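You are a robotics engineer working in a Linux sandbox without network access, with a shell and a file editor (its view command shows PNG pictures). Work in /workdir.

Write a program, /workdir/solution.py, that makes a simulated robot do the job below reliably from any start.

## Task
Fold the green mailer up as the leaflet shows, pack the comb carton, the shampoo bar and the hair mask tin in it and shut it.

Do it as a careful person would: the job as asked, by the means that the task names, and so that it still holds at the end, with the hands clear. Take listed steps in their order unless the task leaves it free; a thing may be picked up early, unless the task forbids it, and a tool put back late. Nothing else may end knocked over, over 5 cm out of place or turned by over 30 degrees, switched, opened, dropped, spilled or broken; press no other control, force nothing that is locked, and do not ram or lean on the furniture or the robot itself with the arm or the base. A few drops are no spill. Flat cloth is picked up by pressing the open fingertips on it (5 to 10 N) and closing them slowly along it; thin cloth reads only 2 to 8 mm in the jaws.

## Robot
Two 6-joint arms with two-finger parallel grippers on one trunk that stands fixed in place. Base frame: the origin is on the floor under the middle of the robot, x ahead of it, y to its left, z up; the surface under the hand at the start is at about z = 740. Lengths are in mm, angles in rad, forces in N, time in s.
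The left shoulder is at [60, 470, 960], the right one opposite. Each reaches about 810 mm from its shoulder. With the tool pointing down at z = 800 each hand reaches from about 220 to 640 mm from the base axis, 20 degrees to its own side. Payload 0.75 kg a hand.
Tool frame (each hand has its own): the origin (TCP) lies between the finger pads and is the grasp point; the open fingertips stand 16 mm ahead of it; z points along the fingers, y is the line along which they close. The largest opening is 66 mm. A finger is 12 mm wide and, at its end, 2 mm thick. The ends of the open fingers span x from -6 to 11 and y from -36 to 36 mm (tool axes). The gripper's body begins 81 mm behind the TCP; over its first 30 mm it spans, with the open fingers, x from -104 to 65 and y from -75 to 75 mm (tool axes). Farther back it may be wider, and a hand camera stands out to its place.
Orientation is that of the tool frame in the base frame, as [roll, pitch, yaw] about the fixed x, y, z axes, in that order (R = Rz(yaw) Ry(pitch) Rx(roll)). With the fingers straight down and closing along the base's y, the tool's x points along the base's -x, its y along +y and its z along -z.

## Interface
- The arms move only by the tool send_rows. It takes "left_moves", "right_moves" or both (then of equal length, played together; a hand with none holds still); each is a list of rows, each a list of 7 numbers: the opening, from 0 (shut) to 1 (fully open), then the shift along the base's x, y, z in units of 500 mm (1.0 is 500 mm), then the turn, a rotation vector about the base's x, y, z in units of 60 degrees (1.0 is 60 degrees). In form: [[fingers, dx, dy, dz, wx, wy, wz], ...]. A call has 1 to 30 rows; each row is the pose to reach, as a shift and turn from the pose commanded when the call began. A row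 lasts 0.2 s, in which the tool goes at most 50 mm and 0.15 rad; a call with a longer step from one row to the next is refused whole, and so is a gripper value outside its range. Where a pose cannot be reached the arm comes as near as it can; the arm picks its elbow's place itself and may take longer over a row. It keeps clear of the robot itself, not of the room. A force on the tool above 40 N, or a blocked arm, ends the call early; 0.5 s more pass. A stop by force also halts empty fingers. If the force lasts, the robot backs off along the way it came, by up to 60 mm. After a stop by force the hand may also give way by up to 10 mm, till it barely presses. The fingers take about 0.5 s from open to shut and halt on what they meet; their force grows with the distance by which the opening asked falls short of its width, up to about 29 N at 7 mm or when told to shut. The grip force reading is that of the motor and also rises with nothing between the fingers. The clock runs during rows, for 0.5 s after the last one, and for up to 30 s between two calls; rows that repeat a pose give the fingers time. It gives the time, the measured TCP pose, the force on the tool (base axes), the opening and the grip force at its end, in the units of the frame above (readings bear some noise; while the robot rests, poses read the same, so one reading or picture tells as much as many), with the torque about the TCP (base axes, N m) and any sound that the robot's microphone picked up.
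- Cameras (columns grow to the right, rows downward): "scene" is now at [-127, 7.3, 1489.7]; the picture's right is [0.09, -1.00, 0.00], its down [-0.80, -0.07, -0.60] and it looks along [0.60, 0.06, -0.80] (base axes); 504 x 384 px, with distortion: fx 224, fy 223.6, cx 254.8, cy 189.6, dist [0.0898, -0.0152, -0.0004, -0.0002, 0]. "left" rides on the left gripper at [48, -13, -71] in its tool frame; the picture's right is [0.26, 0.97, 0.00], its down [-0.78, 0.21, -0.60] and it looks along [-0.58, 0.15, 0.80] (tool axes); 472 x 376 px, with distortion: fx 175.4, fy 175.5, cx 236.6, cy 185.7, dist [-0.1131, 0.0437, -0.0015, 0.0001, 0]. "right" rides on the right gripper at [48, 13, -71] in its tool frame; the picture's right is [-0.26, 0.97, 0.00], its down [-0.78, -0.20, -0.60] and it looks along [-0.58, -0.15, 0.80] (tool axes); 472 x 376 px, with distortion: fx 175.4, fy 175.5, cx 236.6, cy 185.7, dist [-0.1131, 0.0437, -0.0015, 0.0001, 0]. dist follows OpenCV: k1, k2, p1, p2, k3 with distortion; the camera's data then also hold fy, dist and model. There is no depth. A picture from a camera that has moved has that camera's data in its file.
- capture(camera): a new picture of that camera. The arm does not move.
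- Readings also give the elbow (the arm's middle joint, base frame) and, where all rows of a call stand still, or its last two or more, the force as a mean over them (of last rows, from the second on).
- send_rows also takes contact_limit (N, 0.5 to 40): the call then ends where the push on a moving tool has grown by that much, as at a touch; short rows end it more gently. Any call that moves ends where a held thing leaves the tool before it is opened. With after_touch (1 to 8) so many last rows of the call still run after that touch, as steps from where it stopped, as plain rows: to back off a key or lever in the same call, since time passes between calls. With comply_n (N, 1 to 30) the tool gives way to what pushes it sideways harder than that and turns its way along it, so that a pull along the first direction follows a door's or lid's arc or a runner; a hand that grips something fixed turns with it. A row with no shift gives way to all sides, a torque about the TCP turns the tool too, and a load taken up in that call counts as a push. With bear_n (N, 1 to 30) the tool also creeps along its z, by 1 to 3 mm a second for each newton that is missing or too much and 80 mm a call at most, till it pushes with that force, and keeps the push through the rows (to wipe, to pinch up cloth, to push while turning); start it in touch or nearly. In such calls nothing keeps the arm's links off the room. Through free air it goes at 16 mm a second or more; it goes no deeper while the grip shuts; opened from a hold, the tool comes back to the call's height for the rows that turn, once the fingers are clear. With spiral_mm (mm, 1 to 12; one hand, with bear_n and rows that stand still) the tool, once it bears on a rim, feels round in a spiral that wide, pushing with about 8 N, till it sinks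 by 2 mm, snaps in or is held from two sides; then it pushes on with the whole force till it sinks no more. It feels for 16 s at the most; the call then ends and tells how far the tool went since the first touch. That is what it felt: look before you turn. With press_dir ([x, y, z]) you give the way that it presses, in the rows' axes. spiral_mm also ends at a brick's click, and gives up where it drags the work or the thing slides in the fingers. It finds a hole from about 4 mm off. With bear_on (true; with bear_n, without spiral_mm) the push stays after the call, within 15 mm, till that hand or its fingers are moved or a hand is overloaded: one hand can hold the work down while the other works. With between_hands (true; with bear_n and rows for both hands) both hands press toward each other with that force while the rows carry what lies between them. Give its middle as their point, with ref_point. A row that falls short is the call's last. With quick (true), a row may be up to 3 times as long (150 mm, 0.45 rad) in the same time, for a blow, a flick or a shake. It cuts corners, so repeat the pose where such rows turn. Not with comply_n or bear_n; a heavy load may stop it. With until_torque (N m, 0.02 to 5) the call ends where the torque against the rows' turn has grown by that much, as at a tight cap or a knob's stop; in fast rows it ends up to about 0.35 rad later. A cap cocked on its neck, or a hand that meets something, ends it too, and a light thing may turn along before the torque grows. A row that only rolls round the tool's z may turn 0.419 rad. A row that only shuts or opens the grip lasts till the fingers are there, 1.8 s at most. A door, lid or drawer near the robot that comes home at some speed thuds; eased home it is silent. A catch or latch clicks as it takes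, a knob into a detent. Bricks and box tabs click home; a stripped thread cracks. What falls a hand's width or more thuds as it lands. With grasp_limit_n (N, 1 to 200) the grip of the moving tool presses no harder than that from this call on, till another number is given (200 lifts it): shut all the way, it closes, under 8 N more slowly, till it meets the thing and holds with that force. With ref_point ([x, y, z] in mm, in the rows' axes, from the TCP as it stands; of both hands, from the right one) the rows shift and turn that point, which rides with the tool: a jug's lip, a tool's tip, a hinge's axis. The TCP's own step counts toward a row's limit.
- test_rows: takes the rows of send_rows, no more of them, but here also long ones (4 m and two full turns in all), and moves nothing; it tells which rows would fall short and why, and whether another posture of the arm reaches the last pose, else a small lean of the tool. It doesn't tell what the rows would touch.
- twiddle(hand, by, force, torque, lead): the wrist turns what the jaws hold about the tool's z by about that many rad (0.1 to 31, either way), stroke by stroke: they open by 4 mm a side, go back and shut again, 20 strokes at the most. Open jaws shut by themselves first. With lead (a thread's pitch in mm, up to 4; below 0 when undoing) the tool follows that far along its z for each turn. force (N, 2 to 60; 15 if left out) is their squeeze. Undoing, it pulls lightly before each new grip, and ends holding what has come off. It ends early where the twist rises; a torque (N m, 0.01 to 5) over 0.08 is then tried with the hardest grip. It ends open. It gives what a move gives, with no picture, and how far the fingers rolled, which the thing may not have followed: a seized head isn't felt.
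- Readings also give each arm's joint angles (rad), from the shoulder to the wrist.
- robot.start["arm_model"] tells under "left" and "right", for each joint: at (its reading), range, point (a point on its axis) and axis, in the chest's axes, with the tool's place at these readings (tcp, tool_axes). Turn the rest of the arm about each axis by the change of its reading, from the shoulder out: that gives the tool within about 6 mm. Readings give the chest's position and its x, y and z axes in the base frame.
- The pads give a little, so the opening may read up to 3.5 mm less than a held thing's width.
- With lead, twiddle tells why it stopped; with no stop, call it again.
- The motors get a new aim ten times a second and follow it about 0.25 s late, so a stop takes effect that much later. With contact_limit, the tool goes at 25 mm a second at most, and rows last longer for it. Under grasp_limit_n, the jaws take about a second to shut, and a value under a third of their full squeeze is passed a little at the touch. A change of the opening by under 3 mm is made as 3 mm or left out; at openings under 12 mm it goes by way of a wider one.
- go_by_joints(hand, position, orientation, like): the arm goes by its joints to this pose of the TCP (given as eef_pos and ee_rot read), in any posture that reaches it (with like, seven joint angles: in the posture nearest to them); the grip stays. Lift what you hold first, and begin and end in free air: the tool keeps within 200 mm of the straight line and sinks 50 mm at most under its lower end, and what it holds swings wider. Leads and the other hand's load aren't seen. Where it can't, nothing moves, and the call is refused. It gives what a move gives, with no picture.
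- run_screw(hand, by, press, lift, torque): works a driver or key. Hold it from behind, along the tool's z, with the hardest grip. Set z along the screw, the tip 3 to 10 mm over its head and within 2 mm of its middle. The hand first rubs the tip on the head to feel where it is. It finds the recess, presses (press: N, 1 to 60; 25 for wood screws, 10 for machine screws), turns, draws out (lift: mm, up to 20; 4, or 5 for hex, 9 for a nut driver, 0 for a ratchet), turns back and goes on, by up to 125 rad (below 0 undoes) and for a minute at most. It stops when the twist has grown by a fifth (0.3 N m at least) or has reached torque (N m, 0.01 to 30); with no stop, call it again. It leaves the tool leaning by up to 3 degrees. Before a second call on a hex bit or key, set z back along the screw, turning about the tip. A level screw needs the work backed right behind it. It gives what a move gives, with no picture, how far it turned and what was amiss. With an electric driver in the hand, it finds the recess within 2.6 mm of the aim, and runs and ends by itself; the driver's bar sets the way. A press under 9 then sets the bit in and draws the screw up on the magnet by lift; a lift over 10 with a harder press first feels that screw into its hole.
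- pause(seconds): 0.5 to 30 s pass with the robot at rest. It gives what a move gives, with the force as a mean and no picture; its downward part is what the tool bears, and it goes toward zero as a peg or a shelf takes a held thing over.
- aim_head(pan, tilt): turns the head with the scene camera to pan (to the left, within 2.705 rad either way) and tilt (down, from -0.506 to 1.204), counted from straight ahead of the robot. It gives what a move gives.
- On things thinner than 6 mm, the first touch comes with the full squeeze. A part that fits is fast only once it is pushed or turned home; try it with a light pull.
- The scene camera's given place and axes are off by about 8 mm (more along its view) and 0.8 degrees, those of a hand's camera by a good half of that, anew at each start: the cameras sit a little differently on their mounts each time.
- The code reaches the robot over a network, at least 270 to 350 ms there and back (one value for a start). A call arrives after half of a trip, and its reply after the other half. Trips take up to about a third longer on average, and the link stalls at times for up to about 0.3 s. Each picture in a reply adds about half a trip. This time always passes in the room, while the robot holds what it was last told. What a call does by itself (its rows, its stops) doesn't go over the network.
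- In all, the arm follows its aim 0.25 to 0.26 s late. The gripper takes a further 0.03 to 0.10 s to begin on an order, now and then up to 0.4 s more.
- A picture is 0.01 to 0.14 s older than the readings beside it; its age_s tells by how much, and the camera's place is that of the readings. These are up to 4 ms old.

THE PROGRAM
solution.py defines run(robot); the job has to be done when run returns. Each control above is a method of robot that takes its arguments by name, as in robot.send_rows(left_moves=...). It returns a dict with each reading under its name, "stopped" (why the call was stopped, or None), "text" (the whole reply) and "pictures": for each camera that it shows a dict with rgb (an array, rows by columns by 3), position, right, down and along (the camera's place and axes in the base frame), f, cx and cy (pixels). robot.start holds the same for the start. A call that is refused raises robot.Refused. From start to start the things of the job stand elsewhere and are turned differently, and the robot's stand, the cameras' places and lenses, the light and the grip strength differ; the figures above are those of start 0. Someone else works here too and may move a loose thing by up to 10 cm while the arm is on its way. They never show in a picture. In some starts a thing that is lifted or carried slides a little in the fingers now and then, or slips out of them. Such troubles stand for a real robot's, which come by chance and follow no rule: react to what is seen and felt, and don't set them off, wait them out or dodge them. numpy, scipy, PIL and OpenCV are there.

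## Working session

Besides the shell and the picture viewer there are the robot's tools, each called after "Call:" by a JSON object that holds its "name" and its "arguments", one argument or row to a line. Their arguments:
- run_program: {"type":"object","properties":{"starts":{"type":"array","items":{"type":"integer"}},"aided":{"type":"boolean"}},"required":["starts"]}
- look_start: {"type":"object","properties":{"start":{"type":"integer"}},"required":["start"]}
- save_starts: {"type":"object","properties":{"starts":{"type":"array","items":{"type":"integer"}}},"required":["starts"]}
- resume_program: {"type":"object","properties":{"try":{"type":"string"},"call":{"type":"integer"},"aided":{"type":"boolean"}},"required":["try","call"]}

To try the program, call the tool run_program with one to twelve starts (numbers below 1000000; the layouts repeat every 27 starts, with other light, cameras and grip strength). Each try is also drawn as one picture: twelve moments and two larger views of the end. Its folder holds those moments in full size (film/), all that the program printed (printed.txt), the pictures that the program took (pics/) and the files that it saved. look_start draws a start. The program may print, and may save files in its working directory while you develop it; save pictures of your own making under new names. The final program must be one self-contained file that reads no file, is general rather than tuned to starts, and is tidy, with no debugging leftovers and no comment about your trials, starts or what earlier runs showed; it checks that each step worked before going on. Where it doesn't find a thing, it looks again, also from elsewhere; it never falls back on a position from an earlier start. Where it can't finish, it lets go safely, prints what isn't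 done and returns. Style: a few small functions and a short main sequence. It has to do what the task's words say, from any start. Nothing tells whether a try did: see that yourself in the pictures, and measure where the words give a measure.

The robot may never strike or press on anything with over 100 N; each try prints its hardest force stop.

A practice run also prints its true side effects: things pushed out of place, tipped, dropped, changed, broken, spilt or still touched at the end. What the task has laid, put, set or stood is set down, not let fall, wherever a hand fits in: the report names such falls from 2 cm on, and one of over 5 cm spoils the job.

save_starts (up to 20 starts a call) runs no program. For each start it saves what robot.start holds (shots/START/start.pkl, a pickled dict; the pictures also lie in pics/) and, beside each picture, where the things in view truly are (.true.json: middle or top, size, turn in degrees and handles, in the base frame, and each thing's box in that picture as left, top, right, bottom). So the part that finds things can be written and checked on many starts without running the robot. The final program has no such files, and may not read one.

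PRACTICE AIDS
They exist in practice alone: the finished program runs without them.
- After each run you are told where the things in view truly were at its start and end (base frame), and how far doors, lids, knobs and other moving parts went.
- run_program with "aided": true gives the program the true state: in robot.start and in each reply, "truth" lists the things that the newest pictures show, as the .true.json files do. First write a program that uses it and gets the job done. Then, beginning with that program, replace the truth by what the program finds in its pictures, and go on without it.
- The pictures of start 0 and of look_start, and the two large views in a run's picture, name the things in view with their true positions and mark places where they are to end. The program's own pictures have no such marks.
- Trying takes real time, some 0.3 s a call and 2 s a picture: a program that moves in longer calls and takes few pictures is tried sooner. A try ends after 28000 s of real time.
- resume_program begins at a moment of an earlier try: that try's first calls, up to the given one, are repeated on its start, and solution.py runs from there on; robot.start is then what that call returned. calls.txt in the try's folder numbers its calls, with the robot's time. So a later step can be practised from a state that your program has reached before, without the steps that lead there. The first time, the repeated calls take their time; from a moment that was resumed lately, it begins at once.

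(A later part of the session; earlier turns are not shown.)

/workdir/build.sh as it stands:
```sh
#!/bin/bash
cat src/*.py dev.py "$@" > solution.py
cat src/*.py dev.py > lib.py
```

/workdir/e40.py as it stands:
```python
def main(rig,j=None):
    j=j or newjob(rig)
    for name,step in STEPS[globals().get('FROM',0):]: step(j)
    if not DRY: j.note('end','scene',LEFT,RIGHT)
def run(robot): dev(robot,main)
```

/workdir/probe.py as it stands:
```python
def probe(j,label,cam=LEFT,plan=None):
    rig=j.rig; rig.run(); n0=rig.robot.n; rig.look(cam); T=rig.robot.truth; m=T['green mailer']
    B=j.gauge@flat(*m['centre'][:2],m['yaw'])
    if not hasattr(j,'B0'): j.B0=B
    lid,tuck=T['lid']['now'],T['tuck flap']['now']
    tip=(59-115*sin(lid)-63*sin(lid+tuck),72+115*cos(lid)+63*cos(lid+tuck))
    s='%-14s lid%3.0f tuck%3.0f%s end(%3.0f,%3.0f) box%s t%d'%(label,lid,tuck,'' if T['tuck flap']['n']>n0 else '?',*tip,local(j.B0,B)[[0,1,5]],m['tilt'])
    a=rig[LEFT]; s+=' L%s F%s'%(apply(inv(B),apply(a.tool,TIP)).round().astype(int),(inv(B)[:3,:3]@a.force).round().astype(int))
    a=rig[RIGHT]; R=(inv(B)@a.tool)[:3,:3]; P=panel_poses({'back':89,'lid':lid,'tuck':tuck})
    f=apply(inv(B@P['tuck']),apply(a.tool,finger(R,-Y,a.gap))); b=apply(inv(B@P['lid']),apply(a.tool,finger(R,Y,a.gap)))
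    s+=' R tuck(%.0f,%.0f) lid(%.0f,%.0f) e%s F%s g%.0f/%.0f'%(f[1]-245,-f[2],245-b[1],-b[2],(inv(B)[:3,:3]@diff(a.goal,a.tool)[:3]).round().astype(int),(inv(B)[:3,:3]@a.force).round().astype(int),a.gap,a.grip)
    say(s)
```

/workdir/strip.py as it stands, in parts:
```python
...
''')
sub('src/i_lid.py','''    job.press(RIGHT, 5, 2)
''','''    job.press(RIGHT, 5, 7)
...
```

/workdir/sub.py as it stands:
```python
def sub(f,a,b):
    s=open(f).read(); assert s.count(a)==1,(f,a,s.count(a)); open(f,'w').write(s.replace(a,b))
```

```bash
cd /workdir && sed -n 60,86p runs/107_start304/calls.txt | tr '\n' ';'; echo; ls runs/107_start304/pics | grep png | tr '\n' ' ' | cut -c1-900; cat src/h_pack.py
```

```text
60 158.8 s send_rows;61 160.6 s send_rows;62 166.3 s send_rows;63 168.3 s send_rows;64 170.0 s send_rows;65 177.3 s send_rows;66 182.8 s send_rows;67 183.1 s capture;68 185.7 s send_rows;69 189.8 s send_rows;70 191.6 s send_rows;71 197.7 s send_rows;72 199.8 s send_rows;73 201.4 s send_rows;74 208.4 s send_rows;75 212.0 s send_rows;76 212.3 s capture;77 212.8 s capture;78 215.2 s send_rows;79 216.2 s go_by_joints;80 217.2 s go_by_joints;81 219.1 s send_rows;82 224.6 s send_rows;83 227.1 s send_rows;84 227.4 s capture;85 227.9 s capture;86 233.5 s send_rows;
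000_left.png 000_right.png 000_scene.png 005_scene.png 007_right.png 010_right.png 012_right.png 018_right.png 021_right.png 026_right.png 029_right.png 033_left.png 036_left.png 038_left.png 044_left.png 047_left.png 051_left.png 054_left.png 057_scene.png 058_scene.png 059_scene.png 060_scene.png 061_scene.png 063_right.png 075_right.png 077_right.png 089_right.png 101_left.png 102_right.png 110_left.png 111_right.png 116_left.png 117_right.png 125_left.png 126_right.png 128_left.png 129_right.png 133_left.png 134_right.png 137_left.png 138_right.png 147_left.png 148_right.png 154_left.png 155_right.png 160_left.png 161_right.png 168_left.png 169_right.png 175_left.png 176_right.png 185_left.png 186_right.png 188_left.png 189_right.png 192_left.png 193_right.png 195_left.png 196_right.png 201_left.png 202_right.png 204_left.png 205_right.png 215_left.png 216_right.png 220_left.png 221_


# -------------------------------------------------------- moving the goods

HOVER, CARRY = 60, 32
HUB = [(340, 0), (370, -35), (310, -30), (310, 30), (390, 10)]
STORE = [(x, y) for y in (-640, -770) for x in (320, 440, 560)]
OUTSIDE = np.vstack([HULL] + [[2.5 + x * (5 + 0.28 * d), y * out, 16 - d] for d in (0, 10, 20, 35, 55)
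                              for out in (33, 35 + 0.44 * d) for x in (-1, 0, 1) for y in (-1, 1)])


def find(job, name, hand):
    """Looks for a good on the table with the head's camera, then with a hand's from two sides."""
    for camera, roll in (("scene", 0), ("scene", 90), (hand, 0), (hand, 90)):
        if camera == hand or roll:
            middle = job.goods.get(name, flat(430, 150, 0))[:3, 3]
            T = view_pose(job.rig[hand], middle, 330, 10, 0, roll * SIDE[hand])
            job.travel(hand, parked(hand) if T is None or camera != hand else T, OPEN)
        found = find_good(name, *job.shot(camera))
        if found is not None:
            job.goods[name] = found
            return
    raise Failed(f"the {name} was not found")


def clearance(job, T, name):
    """How far the open hand at T stays from the other goods, the robot's stand and the table's far side."""
    points = apply(T, OUTSIDE)
    high = points[points[:, 2] > TABLE + 40]
    gaps = [high[high[:, 2] < 860, 0].min(initial=999) - 195, max(640, T[0, 3] + 90) - high[:, 0].max()]
    for other in job.goods.keys() - {name}:
        beside = abs(apply(inv(job.goods[other]), points)) - np.multiply(GOODS[other], [0.5, 0.5, 1])
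        gaps.append(np.linalg.norm(np.maximum(beside, 0), axis=1).min())
    return min(gaps)


def level_way(arm, start, grip, goal):
    """The tool's path that carries a thing straight and level, turning it the way that the joints allow."""
    a, b = arm.joints(start @ grip), arm.joints(goal @ grip)
    heading = lambda u: (true_tool(arm.name, mix(a, b, u), arm.errors) @ inv(grip))[:3, 0]
    return lambda u: raised(pose(mix(start[:3, 3], goal[:3, 3], u), frame(Z, heading(u))) @ grip, CARRY)


def plan_move(job, hand, name, goals, grips):
    """The best (pose of the good, grip, goal) for moving it in one go; or None."""
    arm = job.rig[hand]

    def cost(T):
        room = min(margin(arm.joints(raised(T, z))) for z in (0, HOVER))
        gap = clearance(job, T, name) if room > 0.05 else 0
        return np.inf if gap < 2 else -60 * min(room, 0.5) - 2 * min(gap, 14)
    sources, plans = [slid(job.goods[name], 0, 0, yaw) for yaw in range(0, 360, 20 if name == TIN else 180)], []
    for lean, shift in grips:
        grip = tip_at([shift, 0, 10], axes(lean, 180, 0), TIP - 5 * Z)
        ends = [(cost(goal @ grip) + 0.05 * apart(pose(goals[0][:3, 3]), pose(goal[:3, 3])), goal) for goal in goals]
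        for source in sources:
            price, roll = cost(source @ grip) + 0.3 * abs(lean) + 0.5 * shift, arm.joints(source @ grip)[5]
            plans += [(price + more + 2 * abs(arm.joints(goal @ grip)[5] - roll), source, grip, goal)
                      for more, goal in ends if price + more < np.inf]
    for _, *plan in sorted(plans, key=lambda plan: plan[0]):
        way = level_way(arm, *plan)
        if min(margin(arm.joints(way(u))) for u in np.linspace(0, 1, 12)) > 0.05:
            return plan
    return None


def holds(job, hand, name):
    job.rig.run()
    return -7 < job.rig[hand].gap - GOODS[name][1] < 5


def grasp(job, hand, name, T):
    """Comes down to T, takes the good gently and lifts it. Tells whether it is held."""
    rig = job.rig
    rig.go({hand: by_joints(rig[hand], raised(T, HOVER))})
    rig.go({hand: raised(T, 25)}, speed=70)
    rig.go({hand: T}, speed=50, rest=1)
    rig.squeeze(hand, 8)
    rig.go({hand: raised(T, CARRY)}, speed=70, rest=2)
    return holds(job, hand, name)


def pick(job, hand, name, goals, grips):
    """Takes a good so that it can be set down at one of the goals. Gives the plan, or None if there is none."""
    aside = 0
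    for _ in range(7):
        plan = plan_move(job, hand, name, goals, grips)
        if plan is None:
            job.park(hand)
            return None
        source, grip, goal = plan
        job.travel(hand, between(raised(source @ grip, HOVER), parked(hand), aside), OPEN)
        seen = find_good(name, *job.shot(hand), source[:2, 3], (140, 140))
        if seen is None:
            find(job, name, hand)
            aside = (aside + 0.1) % 0.3
            continue
        job.goods[name] = seen
        seen = pose(seen[:3, 3], source[:3, :3]) if name == TIN else min(
            (seen, slid(seen, 0, 0, 180)), key=lambda T: apart(T, source))
        if apart(seen, source) < 8 and grasp(job, hand, name, seen @ grip):
            return seen, grip, goal
    raise Failed(f"the {name} could not be picked up")


def set_down(job, hand, name, goal, grip, spare):
    """Tells whether the good was still in the jaws when it got there."""
    job.rig.go({hand: goal @ grip}, speed=50, rest=2)
    held = holds(job, hand, name)
    job.rig.go({}, opening={hand: min(OPEN, GOODS[name][1] + spare)}, rest=3)
    job.rig.run(grasp_limit_n=200)
    return held


def shift(job, hand, name, spots, leans=(0, 12, -12, 25, -25, 35, 45)):
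    """Moves a good to one of some spots on the table. Tells whether this hand can."""
    goals = [pose([*spot, TABLE + 2], rot(Z, yaw)) for spot in spots for yaw in range(0, 360, 20)]
    grips = [(lean, along) for lean in leans for along in (0, 25)[:1 + (name == COMB)]]
    for _ in range(4):
        plan = pick(job, hand, name, goals, grips)
        if plan is None:
            return False
        _, grip, goal = plan
        job.rig.go({hand: level_way(job.rig[hand], *plan)}, speed=150)
        done = holds(job, hand, name) and set_down(job, hand, name, goal, grip, 14)
        job.rig.go({hand: raised(goal @ grip, HOVER)})
        job.park(hand)
        if done:
            job.goods[name] = raised(goal, -2)
            return True
        find(job, name, hand)
    raise Failed(f"the {name} keeps slipping from the fingers")


def draw_near(job, name):
    """Drags a good that cannot be gripped towards the nearer shoulder, with the fingertips on its top."""
    rig, hand = job.rig, LEFT if job.goods[name][1, 3] > 0 else RIGHT

    def touch(good, nearer):
        top = apply(good, GOODS[name][2] * Z)
        away = (top - shoulder(hand)) * [1, 1, 0]
        lean = np.interp(np.linalg.norm(away) - nearer, [560, 700], [15, 44])
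        return tip_at(top - nearer * unit(away), leaning(hand, top, lean))
    job.travel(hand, raised(touch(job.goods[name], 30), HOVER), 16)
    seen = find_good(name, *job.shot(hand), job.goods[name][:2, 3], (20, 20))
    if seen is not None:
        far = np.clip(np.linalg.norm((seen[:3, 3] - shoulder(hand))[:2]) - 565, 40, 100)
        rig.go({hand: raised(touch(seen, 6), 20)})
        rig.go({hand: touch(seen, 6)}, speed=30)
        job.press(hand, 5, 4)
        rig.go({hand: lambda u: touch(seen, 6 + far * u)}, speed=40, rest=2)
        job.back_off(hand, HOVER)
    job.park(hand)
    find(job, name, hand)


def free_of_goods(job, spots, name, distance):
    return [spot for spot in spots if all(np.linalg.norm(job.goods[other][:2, 3] - spot) > distance
                                          for other in job.goods.keys() - {name})]


def store(job, name, spots):
    """Brings a good to one of some spots on the right; the left hand fetches what the right one cannot reach."""
    spots = free_of_goods(job, spots, name, 110)[:2]
    for _ in range(4):
        if shift(job, RIGHT, name, spots, (0, 12, -12, 25, -25)):
            return
        if job.goods[name][1, 3] > -200 and not job.angles:
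            shift(job, LEFT, name, free_of_goods(job, HUB, name, 110))
        if shift(job, RIGHT, name, spots):
            return
        draw_near(job, name)
    raise Failed(f"the {name} cannot be reached")


def set_aside(job):
    """Moves the goods out of the way of the folding, to bare table."""
    for name in GOODS:
        find(job, name, LEFT)
    picture, camera = job.shot("scene")
    wood, patch = colour_mask(picture, "wood"), grid(np.linspace(-70, 70, 8), np.linspace(-70, 70, 8), [TABLE])
    job.bare = [spot for spot in STORE if sample(wood, project(picture, camera, patch + [*spot, 0])).mean() > 0.9]
    for name in sorted(GOODS, key=lambda name: np.linalg.norm(job.goods[name][:2, 3] - [370, -40])):
        store(job, name, job.bare)


def put_in(job, name, height, plan):
    """Carries a held good in over the right wall and sets it down. Tells whether it is in the box."""
    rig, (source, grip, goal) = job.rig, plan
    goal = inv(job.box) @ goal
    at = lambda x, y, z: job.box @ pose([x, y, z], goal[:3, :3])
    rig.go({RIGHT: level_way(rig[RIGHT], source, grip, at(245, -50, 0))}, speed=150)
    rig.go({RIGHT: at(235, -50, 98) @ grip})
    rig.settle(RIGHT)
    job.locate()
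    if not holds(job, RIGHT, name):
        return False
    rig.go({RIGHT: at(0, -28, 98) @ grip}, rest=1)
    held = holds(job, RIGHT, name)
    if held:
        held = set_down(job, RIGHT, name, job.box @ goal, grip, 6)
        rig.go({RIGHT: raised(job.box @ goal @ grip, 15)}, speed=50)
        rig.go({RIGHT: at(0, -28, 98) @ grip}, speed=70)
    inside = held or height_in_box(job, name, (height, CARD)) is not None
    rig.go({RIGHT: at(235, -50, 98) @ grip}, speed=150)
    return inside


def height_in_box(job, name, heights):
    """The height, of some, at which the hands' cameras see a good lie in the box; or None."""
    for hand in (RIGHT, LEFT):
        shot = job.shot(hand)
        for height in heights:
            seen = find_good(name, *shot, job.box[:2, 3], (70, 70), TABLE + height)
            if seen is not None and (abs(apply(inv(job.box), seen[:3, 3])[:2]) < [70, 45]).all():
                return height
    return None


def pack_good(job, name, height):
    """Sets a good in the middle of the box, on what lies there up to a height.

    The carton is held near one end and laid in with the other end first, as the hand would wedge deeper down."""
    y, over, pitch, yaws, grip = (-10, 13, 13, (0, 180), (0, 40)) if name == COMB else (-4, 1, 0, (90,), (-12, 0))
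    for _ in range(5):
        goals = [job.box @ pose([0, y, height + over], rot(Z, yaw) @ rot(Y, -pitch)) for yaw in yaws]
        plan = pick(job, RIGHT, name, goals, [grip])
        if plan is None:
            store(job, name, job.bare)
        elif put_in(job, name, height, plan):
            return
        else:
            job.park(RIGHT)
            find(job, name, RIGHT)
    raise Failed(f"the {name} could not be brought into the box")


def pack(job):
    height = CARD
    for name in GOODS:
        pack_good(job, name, height)
        height += GOODS[name][2]
    for hand in HANDS:
        job.park(hand)
```

View /workdir/runs/107_start304/film.png

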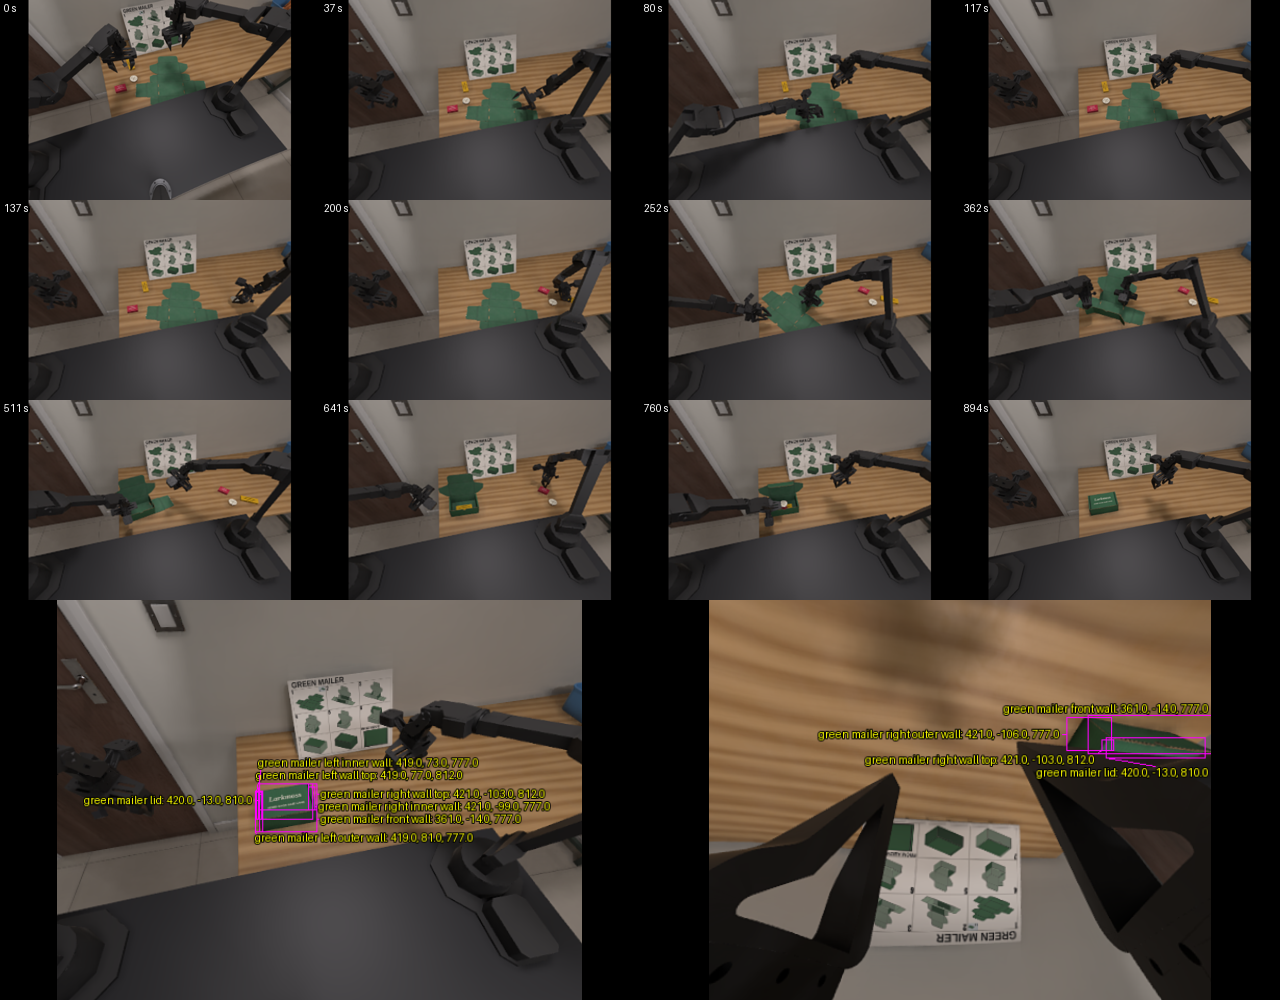

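```bash
cd /workdir && cat src/f_walls.py
```

```text
# ------------------------------------------------ the front and back walls
# Card springs back, so each crease is bent well past its place. The right hand holds the mailer by HANDLE.

HANDLE = "right back ear"
STATION_FRONT = flat(370, -50, -142)
FRONT_AXES = axes(50, 55, -35)


def peel_handle(job, force):
    """One fingertip presses beside the ear's crease, the other lifts its edge by friction. Tells whether it is up."""
    rig = job.rig
    grip = lambda angle, z, shift: raised(job.box @ job.panel(HANDLE, {HANDLE: angle}) @ tip_at(
        [146.5 - shift, 88, 0], axes(2.9, 180, 270), TIP - 30 * Y), z)
    job.hover(RIGHT, lambda: grip(-1.5, 30, 0), 60)
    top = max(a for a in range(25, 51, 5) if a == 25 or margin(rig[RIGHT].joints(grip(a, 6, 0))) > 0.06)
    rig.go({RIGHT: grip(-1.5, -1, 0)}, speed=40)
    job.press(RIGHT, force)
    with suppress(Stopped):
        rig.run()
        rig.go({RIGHT: lambda u: grip(mix(-1.5, 2, u), -2, 2 * u)}, speed=4, opening={RIGHT: 40})
        rig.go({RIGHT: lambda u: grip(mix(2, top, u), -2, 2.5)}, speed=60)
        rig.run(grasp_limit_n=7)
    rig.go({RIGHT: grip(top, 6, 2.5)}, opening={RIGHT: rig[RIGHT].gap + 6}, push={RIGHT: [0, 0, 0]}, rest=1)
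    rig.go({RIGHT: grip(top / 2, 55, 0)})
    rig.run(grasp_limit_n=200)
    job.angles[HANDLE] = 18
    job.locate({HANDLE: 12})
    return job.angles[HANDLE] > 8


def handle_grip(job, angle):
    return job.box @ job.panel(HANDLE, {HANDLE: angle}) @ tip_at([127, 88, 1.5], axes(90, 180, 270))


def take_handle(job):
    """Slips a finger under the peeled ear, pinches it and stands it up."""
    rig, R = job.rig, axes(50, 180, 270)
    low = lambda x, z: job.box @ tip_at([x, 88, z], R, finger(R, -Z, 28))
    job.travel(RIGHT, low(152, 30), 26)
    rig.go({RIGHT: low(150, 5)}, speed=60)
    rig.go({RIGHT: low(129, 5)}, speed=40, rest=2)
    rig.go({RIGHT: handle_grip(job, 40)}, speed=20, opening={RIGHT: 0}, rest=2)
    job.pinch(RIGHT, HANDLE)
    if min(rig[RIGHT].joints(handle_grip(job, angle))[4] for angle in range(40, 91, 5)) < 0.3:
        job.carry(RIGHT, slid(job.box, 0, 0, 16), FAR_EDGE)
    rig.go({RIGHT: lambda u: handle_grip(job, mix(40, 90, u))})
    job.angles[HANDLE] = 90


def under_front_wall(job):
    """The right hand tips the blank so that a left finger gets under its front edge; then it holds the floor down."""
    rig, grip = job.rig, inv(job.box) @ job.rig[RIGHT].goal
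    low = lambda y, z: job.box @ tip_at([-24, y, z], FRONT_AXES, finger(FRONT_AXES, -Z, 42))
    rig.go({RIGHT: handle_grip(job, 120)}, rest=3)
    rig.go({RIGHT: job.box @ grip})
    job.travel(LEFT, low(-150, 35), 40)
    job.tilt(RIGHT, [0, 300, 0], X, -3.2, grip)
    rig.go({LEFT: low(-148, 4)}, speed=60, rest=2)
    rig.go({LEFT: low(-117, 4)}, speed=50)
    job.tilt(RIGHT, [0, 300, 0], X, 0, grip)
    job.back_off(RIGHT, 50, 56)
    job.angles.update({"front": 10, HANDLE: 59})
    job.box = slid(job.box, -3, 4, 0)
    floor = lambda z: job.box @ tip_at([-12, 28, z], axes(25, -125, -35))
    job.travel(RIGHT, floor(85), 56)
    rig.go({RIGHT: floor(2)}, opening={RIGHT: 0})
    job.press(RIGHT, 17)
    job.locate({"front": 8, HANDLE: 10})


def raise_front_wall(job):
    """The left finger swings the wall up and presses it nearly flat on the floor, so that it stays upright."""
    rig = job.rig

    def arc(angle, opening=22):
        tip = apply(job.panel("front", {"front": angle}), [-24, np.interp(angle, [75, 135], [-117, -123]), -1])
        return job.box @ tip_at(tip, FRONT_AXES, finger(FRONT_AXES, -Z, opening + 2))
    rig.go({LEFT: lambda u: arc(mix(10, 70, u), 40)}, speed=70)
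    rig.go({LEFT: arc(75)}, opening={LEFT: 22})
    job.angles["front"] = 70
    job.locate({"front": 10}, {"front": 0})
    require(job.angles["front"] > 40, "the front wall has not come up")
    rig.go({LEFT: lambda u: arc(mix(75, 135, u))}, speed=70)
    rig.go({LEFT: lambda u: arc(mix(135, 150, u))}, speed=30, rest=1)
    for force in (10, 20, 29):
        rig.go({}, push={LEFT: job.box[:3, :3] @ [0, 0.35 * force, -0.94 * force]}, rest=force // 2)
    job.angles.update({"front": 89, "left front ear": -37, "right front ear": -37})
    rig.go({LEFT: lambda u: arc(mix(145, 80, u))}, speed=100, push={LEFT: [0, 0, 0]})
    job.back_off(LEFT, 70)
    job.back_off(RIGHT, 100)
    job.locate({"front": 6, "left front ear": 8, "right front ear": 8})
    require(job.angles["front"] > 75, "the front wall does not stay up")


def raise_back_wall(job):
    """The right hand swings the wall up by its ear, and goes on holding it; a left finger keeps the blank in place."""
    rig = job.rig
    grip = lambda angle, x=0, z=0: job.box @ pose([x, 0, z]) @ job.panel("back", {"back": angle}) @ tip_at(
        [90, 66, 39], axes(66, -90, 90))
    stop = lambda y, z: job.box @ tip_at([42, y, z], axes(50, 60, -30))
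    job.travel(LEFT, stop(-105, 40), 0)
    job.hover(RIGHT, lambda: grip(0, 14, 45) @ pose([0, 0, -20]), 60, {HANDLE: 10})
    rig.go({RIGHT: grip(0, 14), LEFT: stop(-75, 10)}, speed=80)
    rig.go({RIGHT: grip(0), LEFT: stop(-64, 10)}, speed=30, opening={RIGHT: 30})
    job.pinch(RIGHT, HANDLE)
    job.angles.update({"back": 45, HANDLE: 90})
    rig.go({RIGHT: lambda u: grip(45 * u)}, speed=60, rest=4)
    job.back_off(LEFT, 100)
    swing_back(job, 70, 5)
    swing_back(job, 91, 10)
    job.press(RIGHT, 10, 8)


def swing_back(job, angle, force):
    """Turns the back wall by its held ear, and presses the mailer on the table."""
    wall = lambda angle: job.box @ job.panel("back", {"back": angle})
    start = job.angles["back"]
    grip = inv(wall(start)) @ job.rig[RIGHT].goal
    job.rig.go({RIGHT: lambda u: wall(mix(start, angle, u)) @ grip}, speed=70, push={RIGHT: [0, 0, -min(force, 7)]})
    job.press(RIGHT, force)
    job.angles["back"] = angle


def raise_walls(job):
    require(any(peel_handle(job, force) for force in (10.5, 8, 11, 9, 12)), "the ear could not be lifted off the table")
    take_handle(job)
    job.carry(RIGHT, STATION_FRONT, FAR_EDGE)
    job.locate()
    under_front_wall(job)
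    raise_front_wall(job)
    raise_back_wall(job)
```

```bash
cd /workdir && ./build.sh e40.py && python3 mc.py 9 2>&1 | tail -5 | cut -c1-250
```

```text
    ~~~~^^^^^
  File "/tmp/dry_src.py", line 1603, in steer_tuck
    lid, tuck = job.angles["lid"], job.angles["tuck"]
                ~~~~~~~~~~^^^^^^^
KeyError: 'lid'
```

```bash
cd /workdir && python3 - <<'EOF'
from sub import sub
sub('src/i_lid.py','lid, tuck = job.angles["lid"], job.angles["tuck"]','lid, tuck = job.angles.get("lid", 0), job.angles["tuck"]')
EOF
python3 mc.py 9 2>&1 | tail -5 | cut -c1-250; cat > solution.py <<'EOF'
def run(robot):
    for l in robot.start['text'].split('\n'):
        if not l.startswith(('left','chest','head')): print(l[:250])
    robot.capture(camera='right'); robot.capture(camera='scene')
EOF
```

```text
set_down:1375 r n 27 bad 0 min 0.07 med 0.32 [ 54  66  33  -6  89 -34]
put_in:1469 r n 27 bad 0 min 0.07 med 0.32 [ 54  66  33  -6  89 -34]
```

Call:
{"name": "resume_program", "arguments": {
  "try": "runs/107_start304",
  "call": 78,
  "aided": true
}}

```text
start 304: the program ran to its end; ended at 216 s after 2 calls; force stops 1, the hardest at 46 N; side effects: none; picture: runs/125_start304/film.png
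truly, at the start (base frame, mm): green mailer middle [299.0, -259.0, 741.0], turned -106.0 degrees; comb carton middle [603.0, -47.0, 748.0], turned 1.0 degrees; green mailer inside top [303.0, -260.0, 743.0], turned -106.0 degrees; shampoo bar middle [407.0, 65.0, 750.0], turned -90.0 degrees; hair mask tin middle [457.0, -37.0, 749.0], turned -37.0 degrees; green mailer left inner wall middle [356.0, -61.0, 741.0], turned to 0.0 degrees (shut 90.0, open 0.0); green mailer left wall top middle [345.0, -97.0, 741.0], turned to 0.0 degrees (shut 90.0, open 0.0); green mailer left outer wall middle [335.0, -135.0, 741.0], turned to -0.0 degrees (shut 90.0, open 0.0); green mailer back wall middle [390.0, -285.0, 741.0], turned to -0.0 degrees (shut 90.0, open 0.0); green mailer left front ear middle [242.0, -121.0, 741.0], turned to -0.0 degrees (shut 90.0, open 0.0); green mailer lid middle [479.0, -311.0, 741.0], turned to -0.0 degrees (shut 90.0, open 0.0); green mailer right back ear middle [356.0, -396.0, 741.0], turned to 0.0 degrees (shut 90.0, open 0.0); green mailer left back ear middle [421.0, -173.0, 741.0], turned to 0.0 degrees (shut 90.0, open 0.0); green mailer right lid wing middle [449.0, -415.0, 741.0], turned to 0.0 degrees (shut 90.0, open 0.0); green mailer right outer wall middle [263.0, -383.0, 741.0], turned to -0.0 degrees (shut 90.0, open 0.0); green mailer left lid wing middle [509.0, -206.0, 741.0], turned to 0.0 degrees (shut 90.0, open 0.0)
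truly, at the end (base frame, mm): green mailer middle [299.0, -259.0, 741.0], turned -106.0 degrees; comb carton middle [319.0, -770.0, 748.0], turned -120.0 degrees; green mailer inside top [303.0, -260.0, 743.0], turned -106.0 degrees; shampoo bar middle [438.0, -640.0, 750.0], turned -139.0 degrees; hair mask tin middle [320.0, -642.0, 749.0], turned -57.0 degrees; green mailer right back ear middle [356.0, -396.0, 741.0], turned to 0.0 degrees (shut 90.0, open 0.0); green mailer right outer wall middle [263.0, -383.0, 741.0], turned to -0.0 degrees (shut 90.0, open 0.0); green mailer right lid wing middle [449.0, -415.0, 741.0], turned to 0.0 degrees (shut 90.0, open 0.0); green mailer right wall top middle [252.0, -420.0, 741.0], turned to 0.0 degrees (shut 90.0, open 0.0); green mailer back wall middle [390.0, -285.0, 741.0], turned to -0.0 degrees (shut 90.0, open 0.0); green mailer right inner wall middle [242.0, -457.0, 741.0], turned to 0.0 degrees (shut 90.0, open 0.0); green mailer lid middle [479.0, -311.0, 741.0], turned to -0.0 degrees (shut 90.0, open 0.0); green mailer front wall middle [208.0, -233.0, 741.0], turned to 0.0 degrees (shut 90.0, open 0.0); green mailer tuck flap middle [565.0, -335.0, 741.0], turned to -0.0 degrees (shut 90.0, open 0.0); green mailer left back ear middle [421.0, -173.0, 741.0], turned to 0.0 degrees (shut 90.0, open 0.0); green mailer left lid wing middle [509.0, -206.0, 741.0], turned to 0.0 degrees (shut 90.0, open 0.0)
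truly, parts that move: green mailer left inner wall turns from 90 (shut) to 0 (open) degrees: 0 at the start, 0 to 0 on the way, 0 at the end; green mailer left wall top turns from 90 (shut) to 0 (open) degrees: 0 at the start, 0 to 0 on the way, 0 at the end; green mailer left outer wall turns from 90 (shut) to 0 (open) degrees: -0 at the start, -0 to -0 on the way, -0 at the end; green mailer back wall turns from 90 (shut) to 0 (open) degrees: -0 at the start, -0 to -0 on the way, -0 at the end; green mailer left front ear turns from 90 (shut) to 0 (open) degrees: -0 at the start, -0 to -0 on the way, -0 at the end; green mailer lid turns from 90 (shut) to 0 (open) degrees: -0 at the start, -0 to -0 on the way, -0 at the end; green mailer right back ear turns from 90 (shut) to 0 (open) degrees: 0 at the start, 0 to 0 on the way, 0 at the end; green mailer left back ear turns from 90 (shut) to 0 (open) degrees: 0 at the start, 0 to 0 on the way, 0 at the end
t: 215.2
right_eef_pos: [351.7, -401.2, 758.8]
right_ee_rot: [3.049, -0.028, 2.794]
right_wrist_force: [0.3, -1.5, 8.3]
right_ft_torque: [-0.56, -0.02, -0.05]
right_finger_gap: 60.5
right_finger_force: 0.9
right_joint angles: [0.169, 0.337, 0.0, 2.321, 0.208, 0.471, 0.333]
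right_elbow: [212.8, -444.0, 1223.0]
right joints allow a turn about the tool's z of: [2.618, -3.316]
stops so far: 1, the hardest at 46 N
stopped in row 6 (right hand): the force on the tool passed its limit at 46 N (the readings are from after the stop); the commanded pose is now the measured one
```

```bash
cd /workdir && cat runs/125_start304/printed.txt; cp final_v2.py solution.py; ls runs/125_start304/pics | tail -4
```

```text
t: 215.2
right_eef_pos: [351.7, -401.2, 758.8]
right_ee_rot: [3.049, -0.028, 2.794]
right_wrist_force: [0.3, -1.5, 8.3]
right_ft_torque: [-0.56, -0.02, -0.05]
right_finger_gap: 60.5
right_finger_force: 0.9
right_joint angles: [0.169, 0.337, 0.0, 2.321, 0.208, 0.471, 0.333]
right_elbow: [212.8, -444.0, 1223.0]
right joints allow a turn about the tool's z of: [2.618, -3.316]
stops so far: 1, the hardest at 46 N
stopped in row 6 (right hand): the force on the tool passed its limit at 46 N (the readings are from after the stop); the commanded pose is now the measured one
106_right.json
106_right.png
107_scene.json
107_scene.png
```

```bash
cd /workdir && cp -r src src_v9 && cat > e69.py <<'EOF'
_steer=steer_tuck
def steer_tuck(job):
    probe(job,'held'); _steer(job); probe(job,'steered')
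EOF
./build.sh probe.py e69.py e40.py && tail -3 solution.py
```

```text
    for name,step in STEPS[globals().get('FROM',0):]: step(j)
    if not DRY: j.note('end','scene',LEFT,RIGHT)
def run(robot): dev(robot,main)
```

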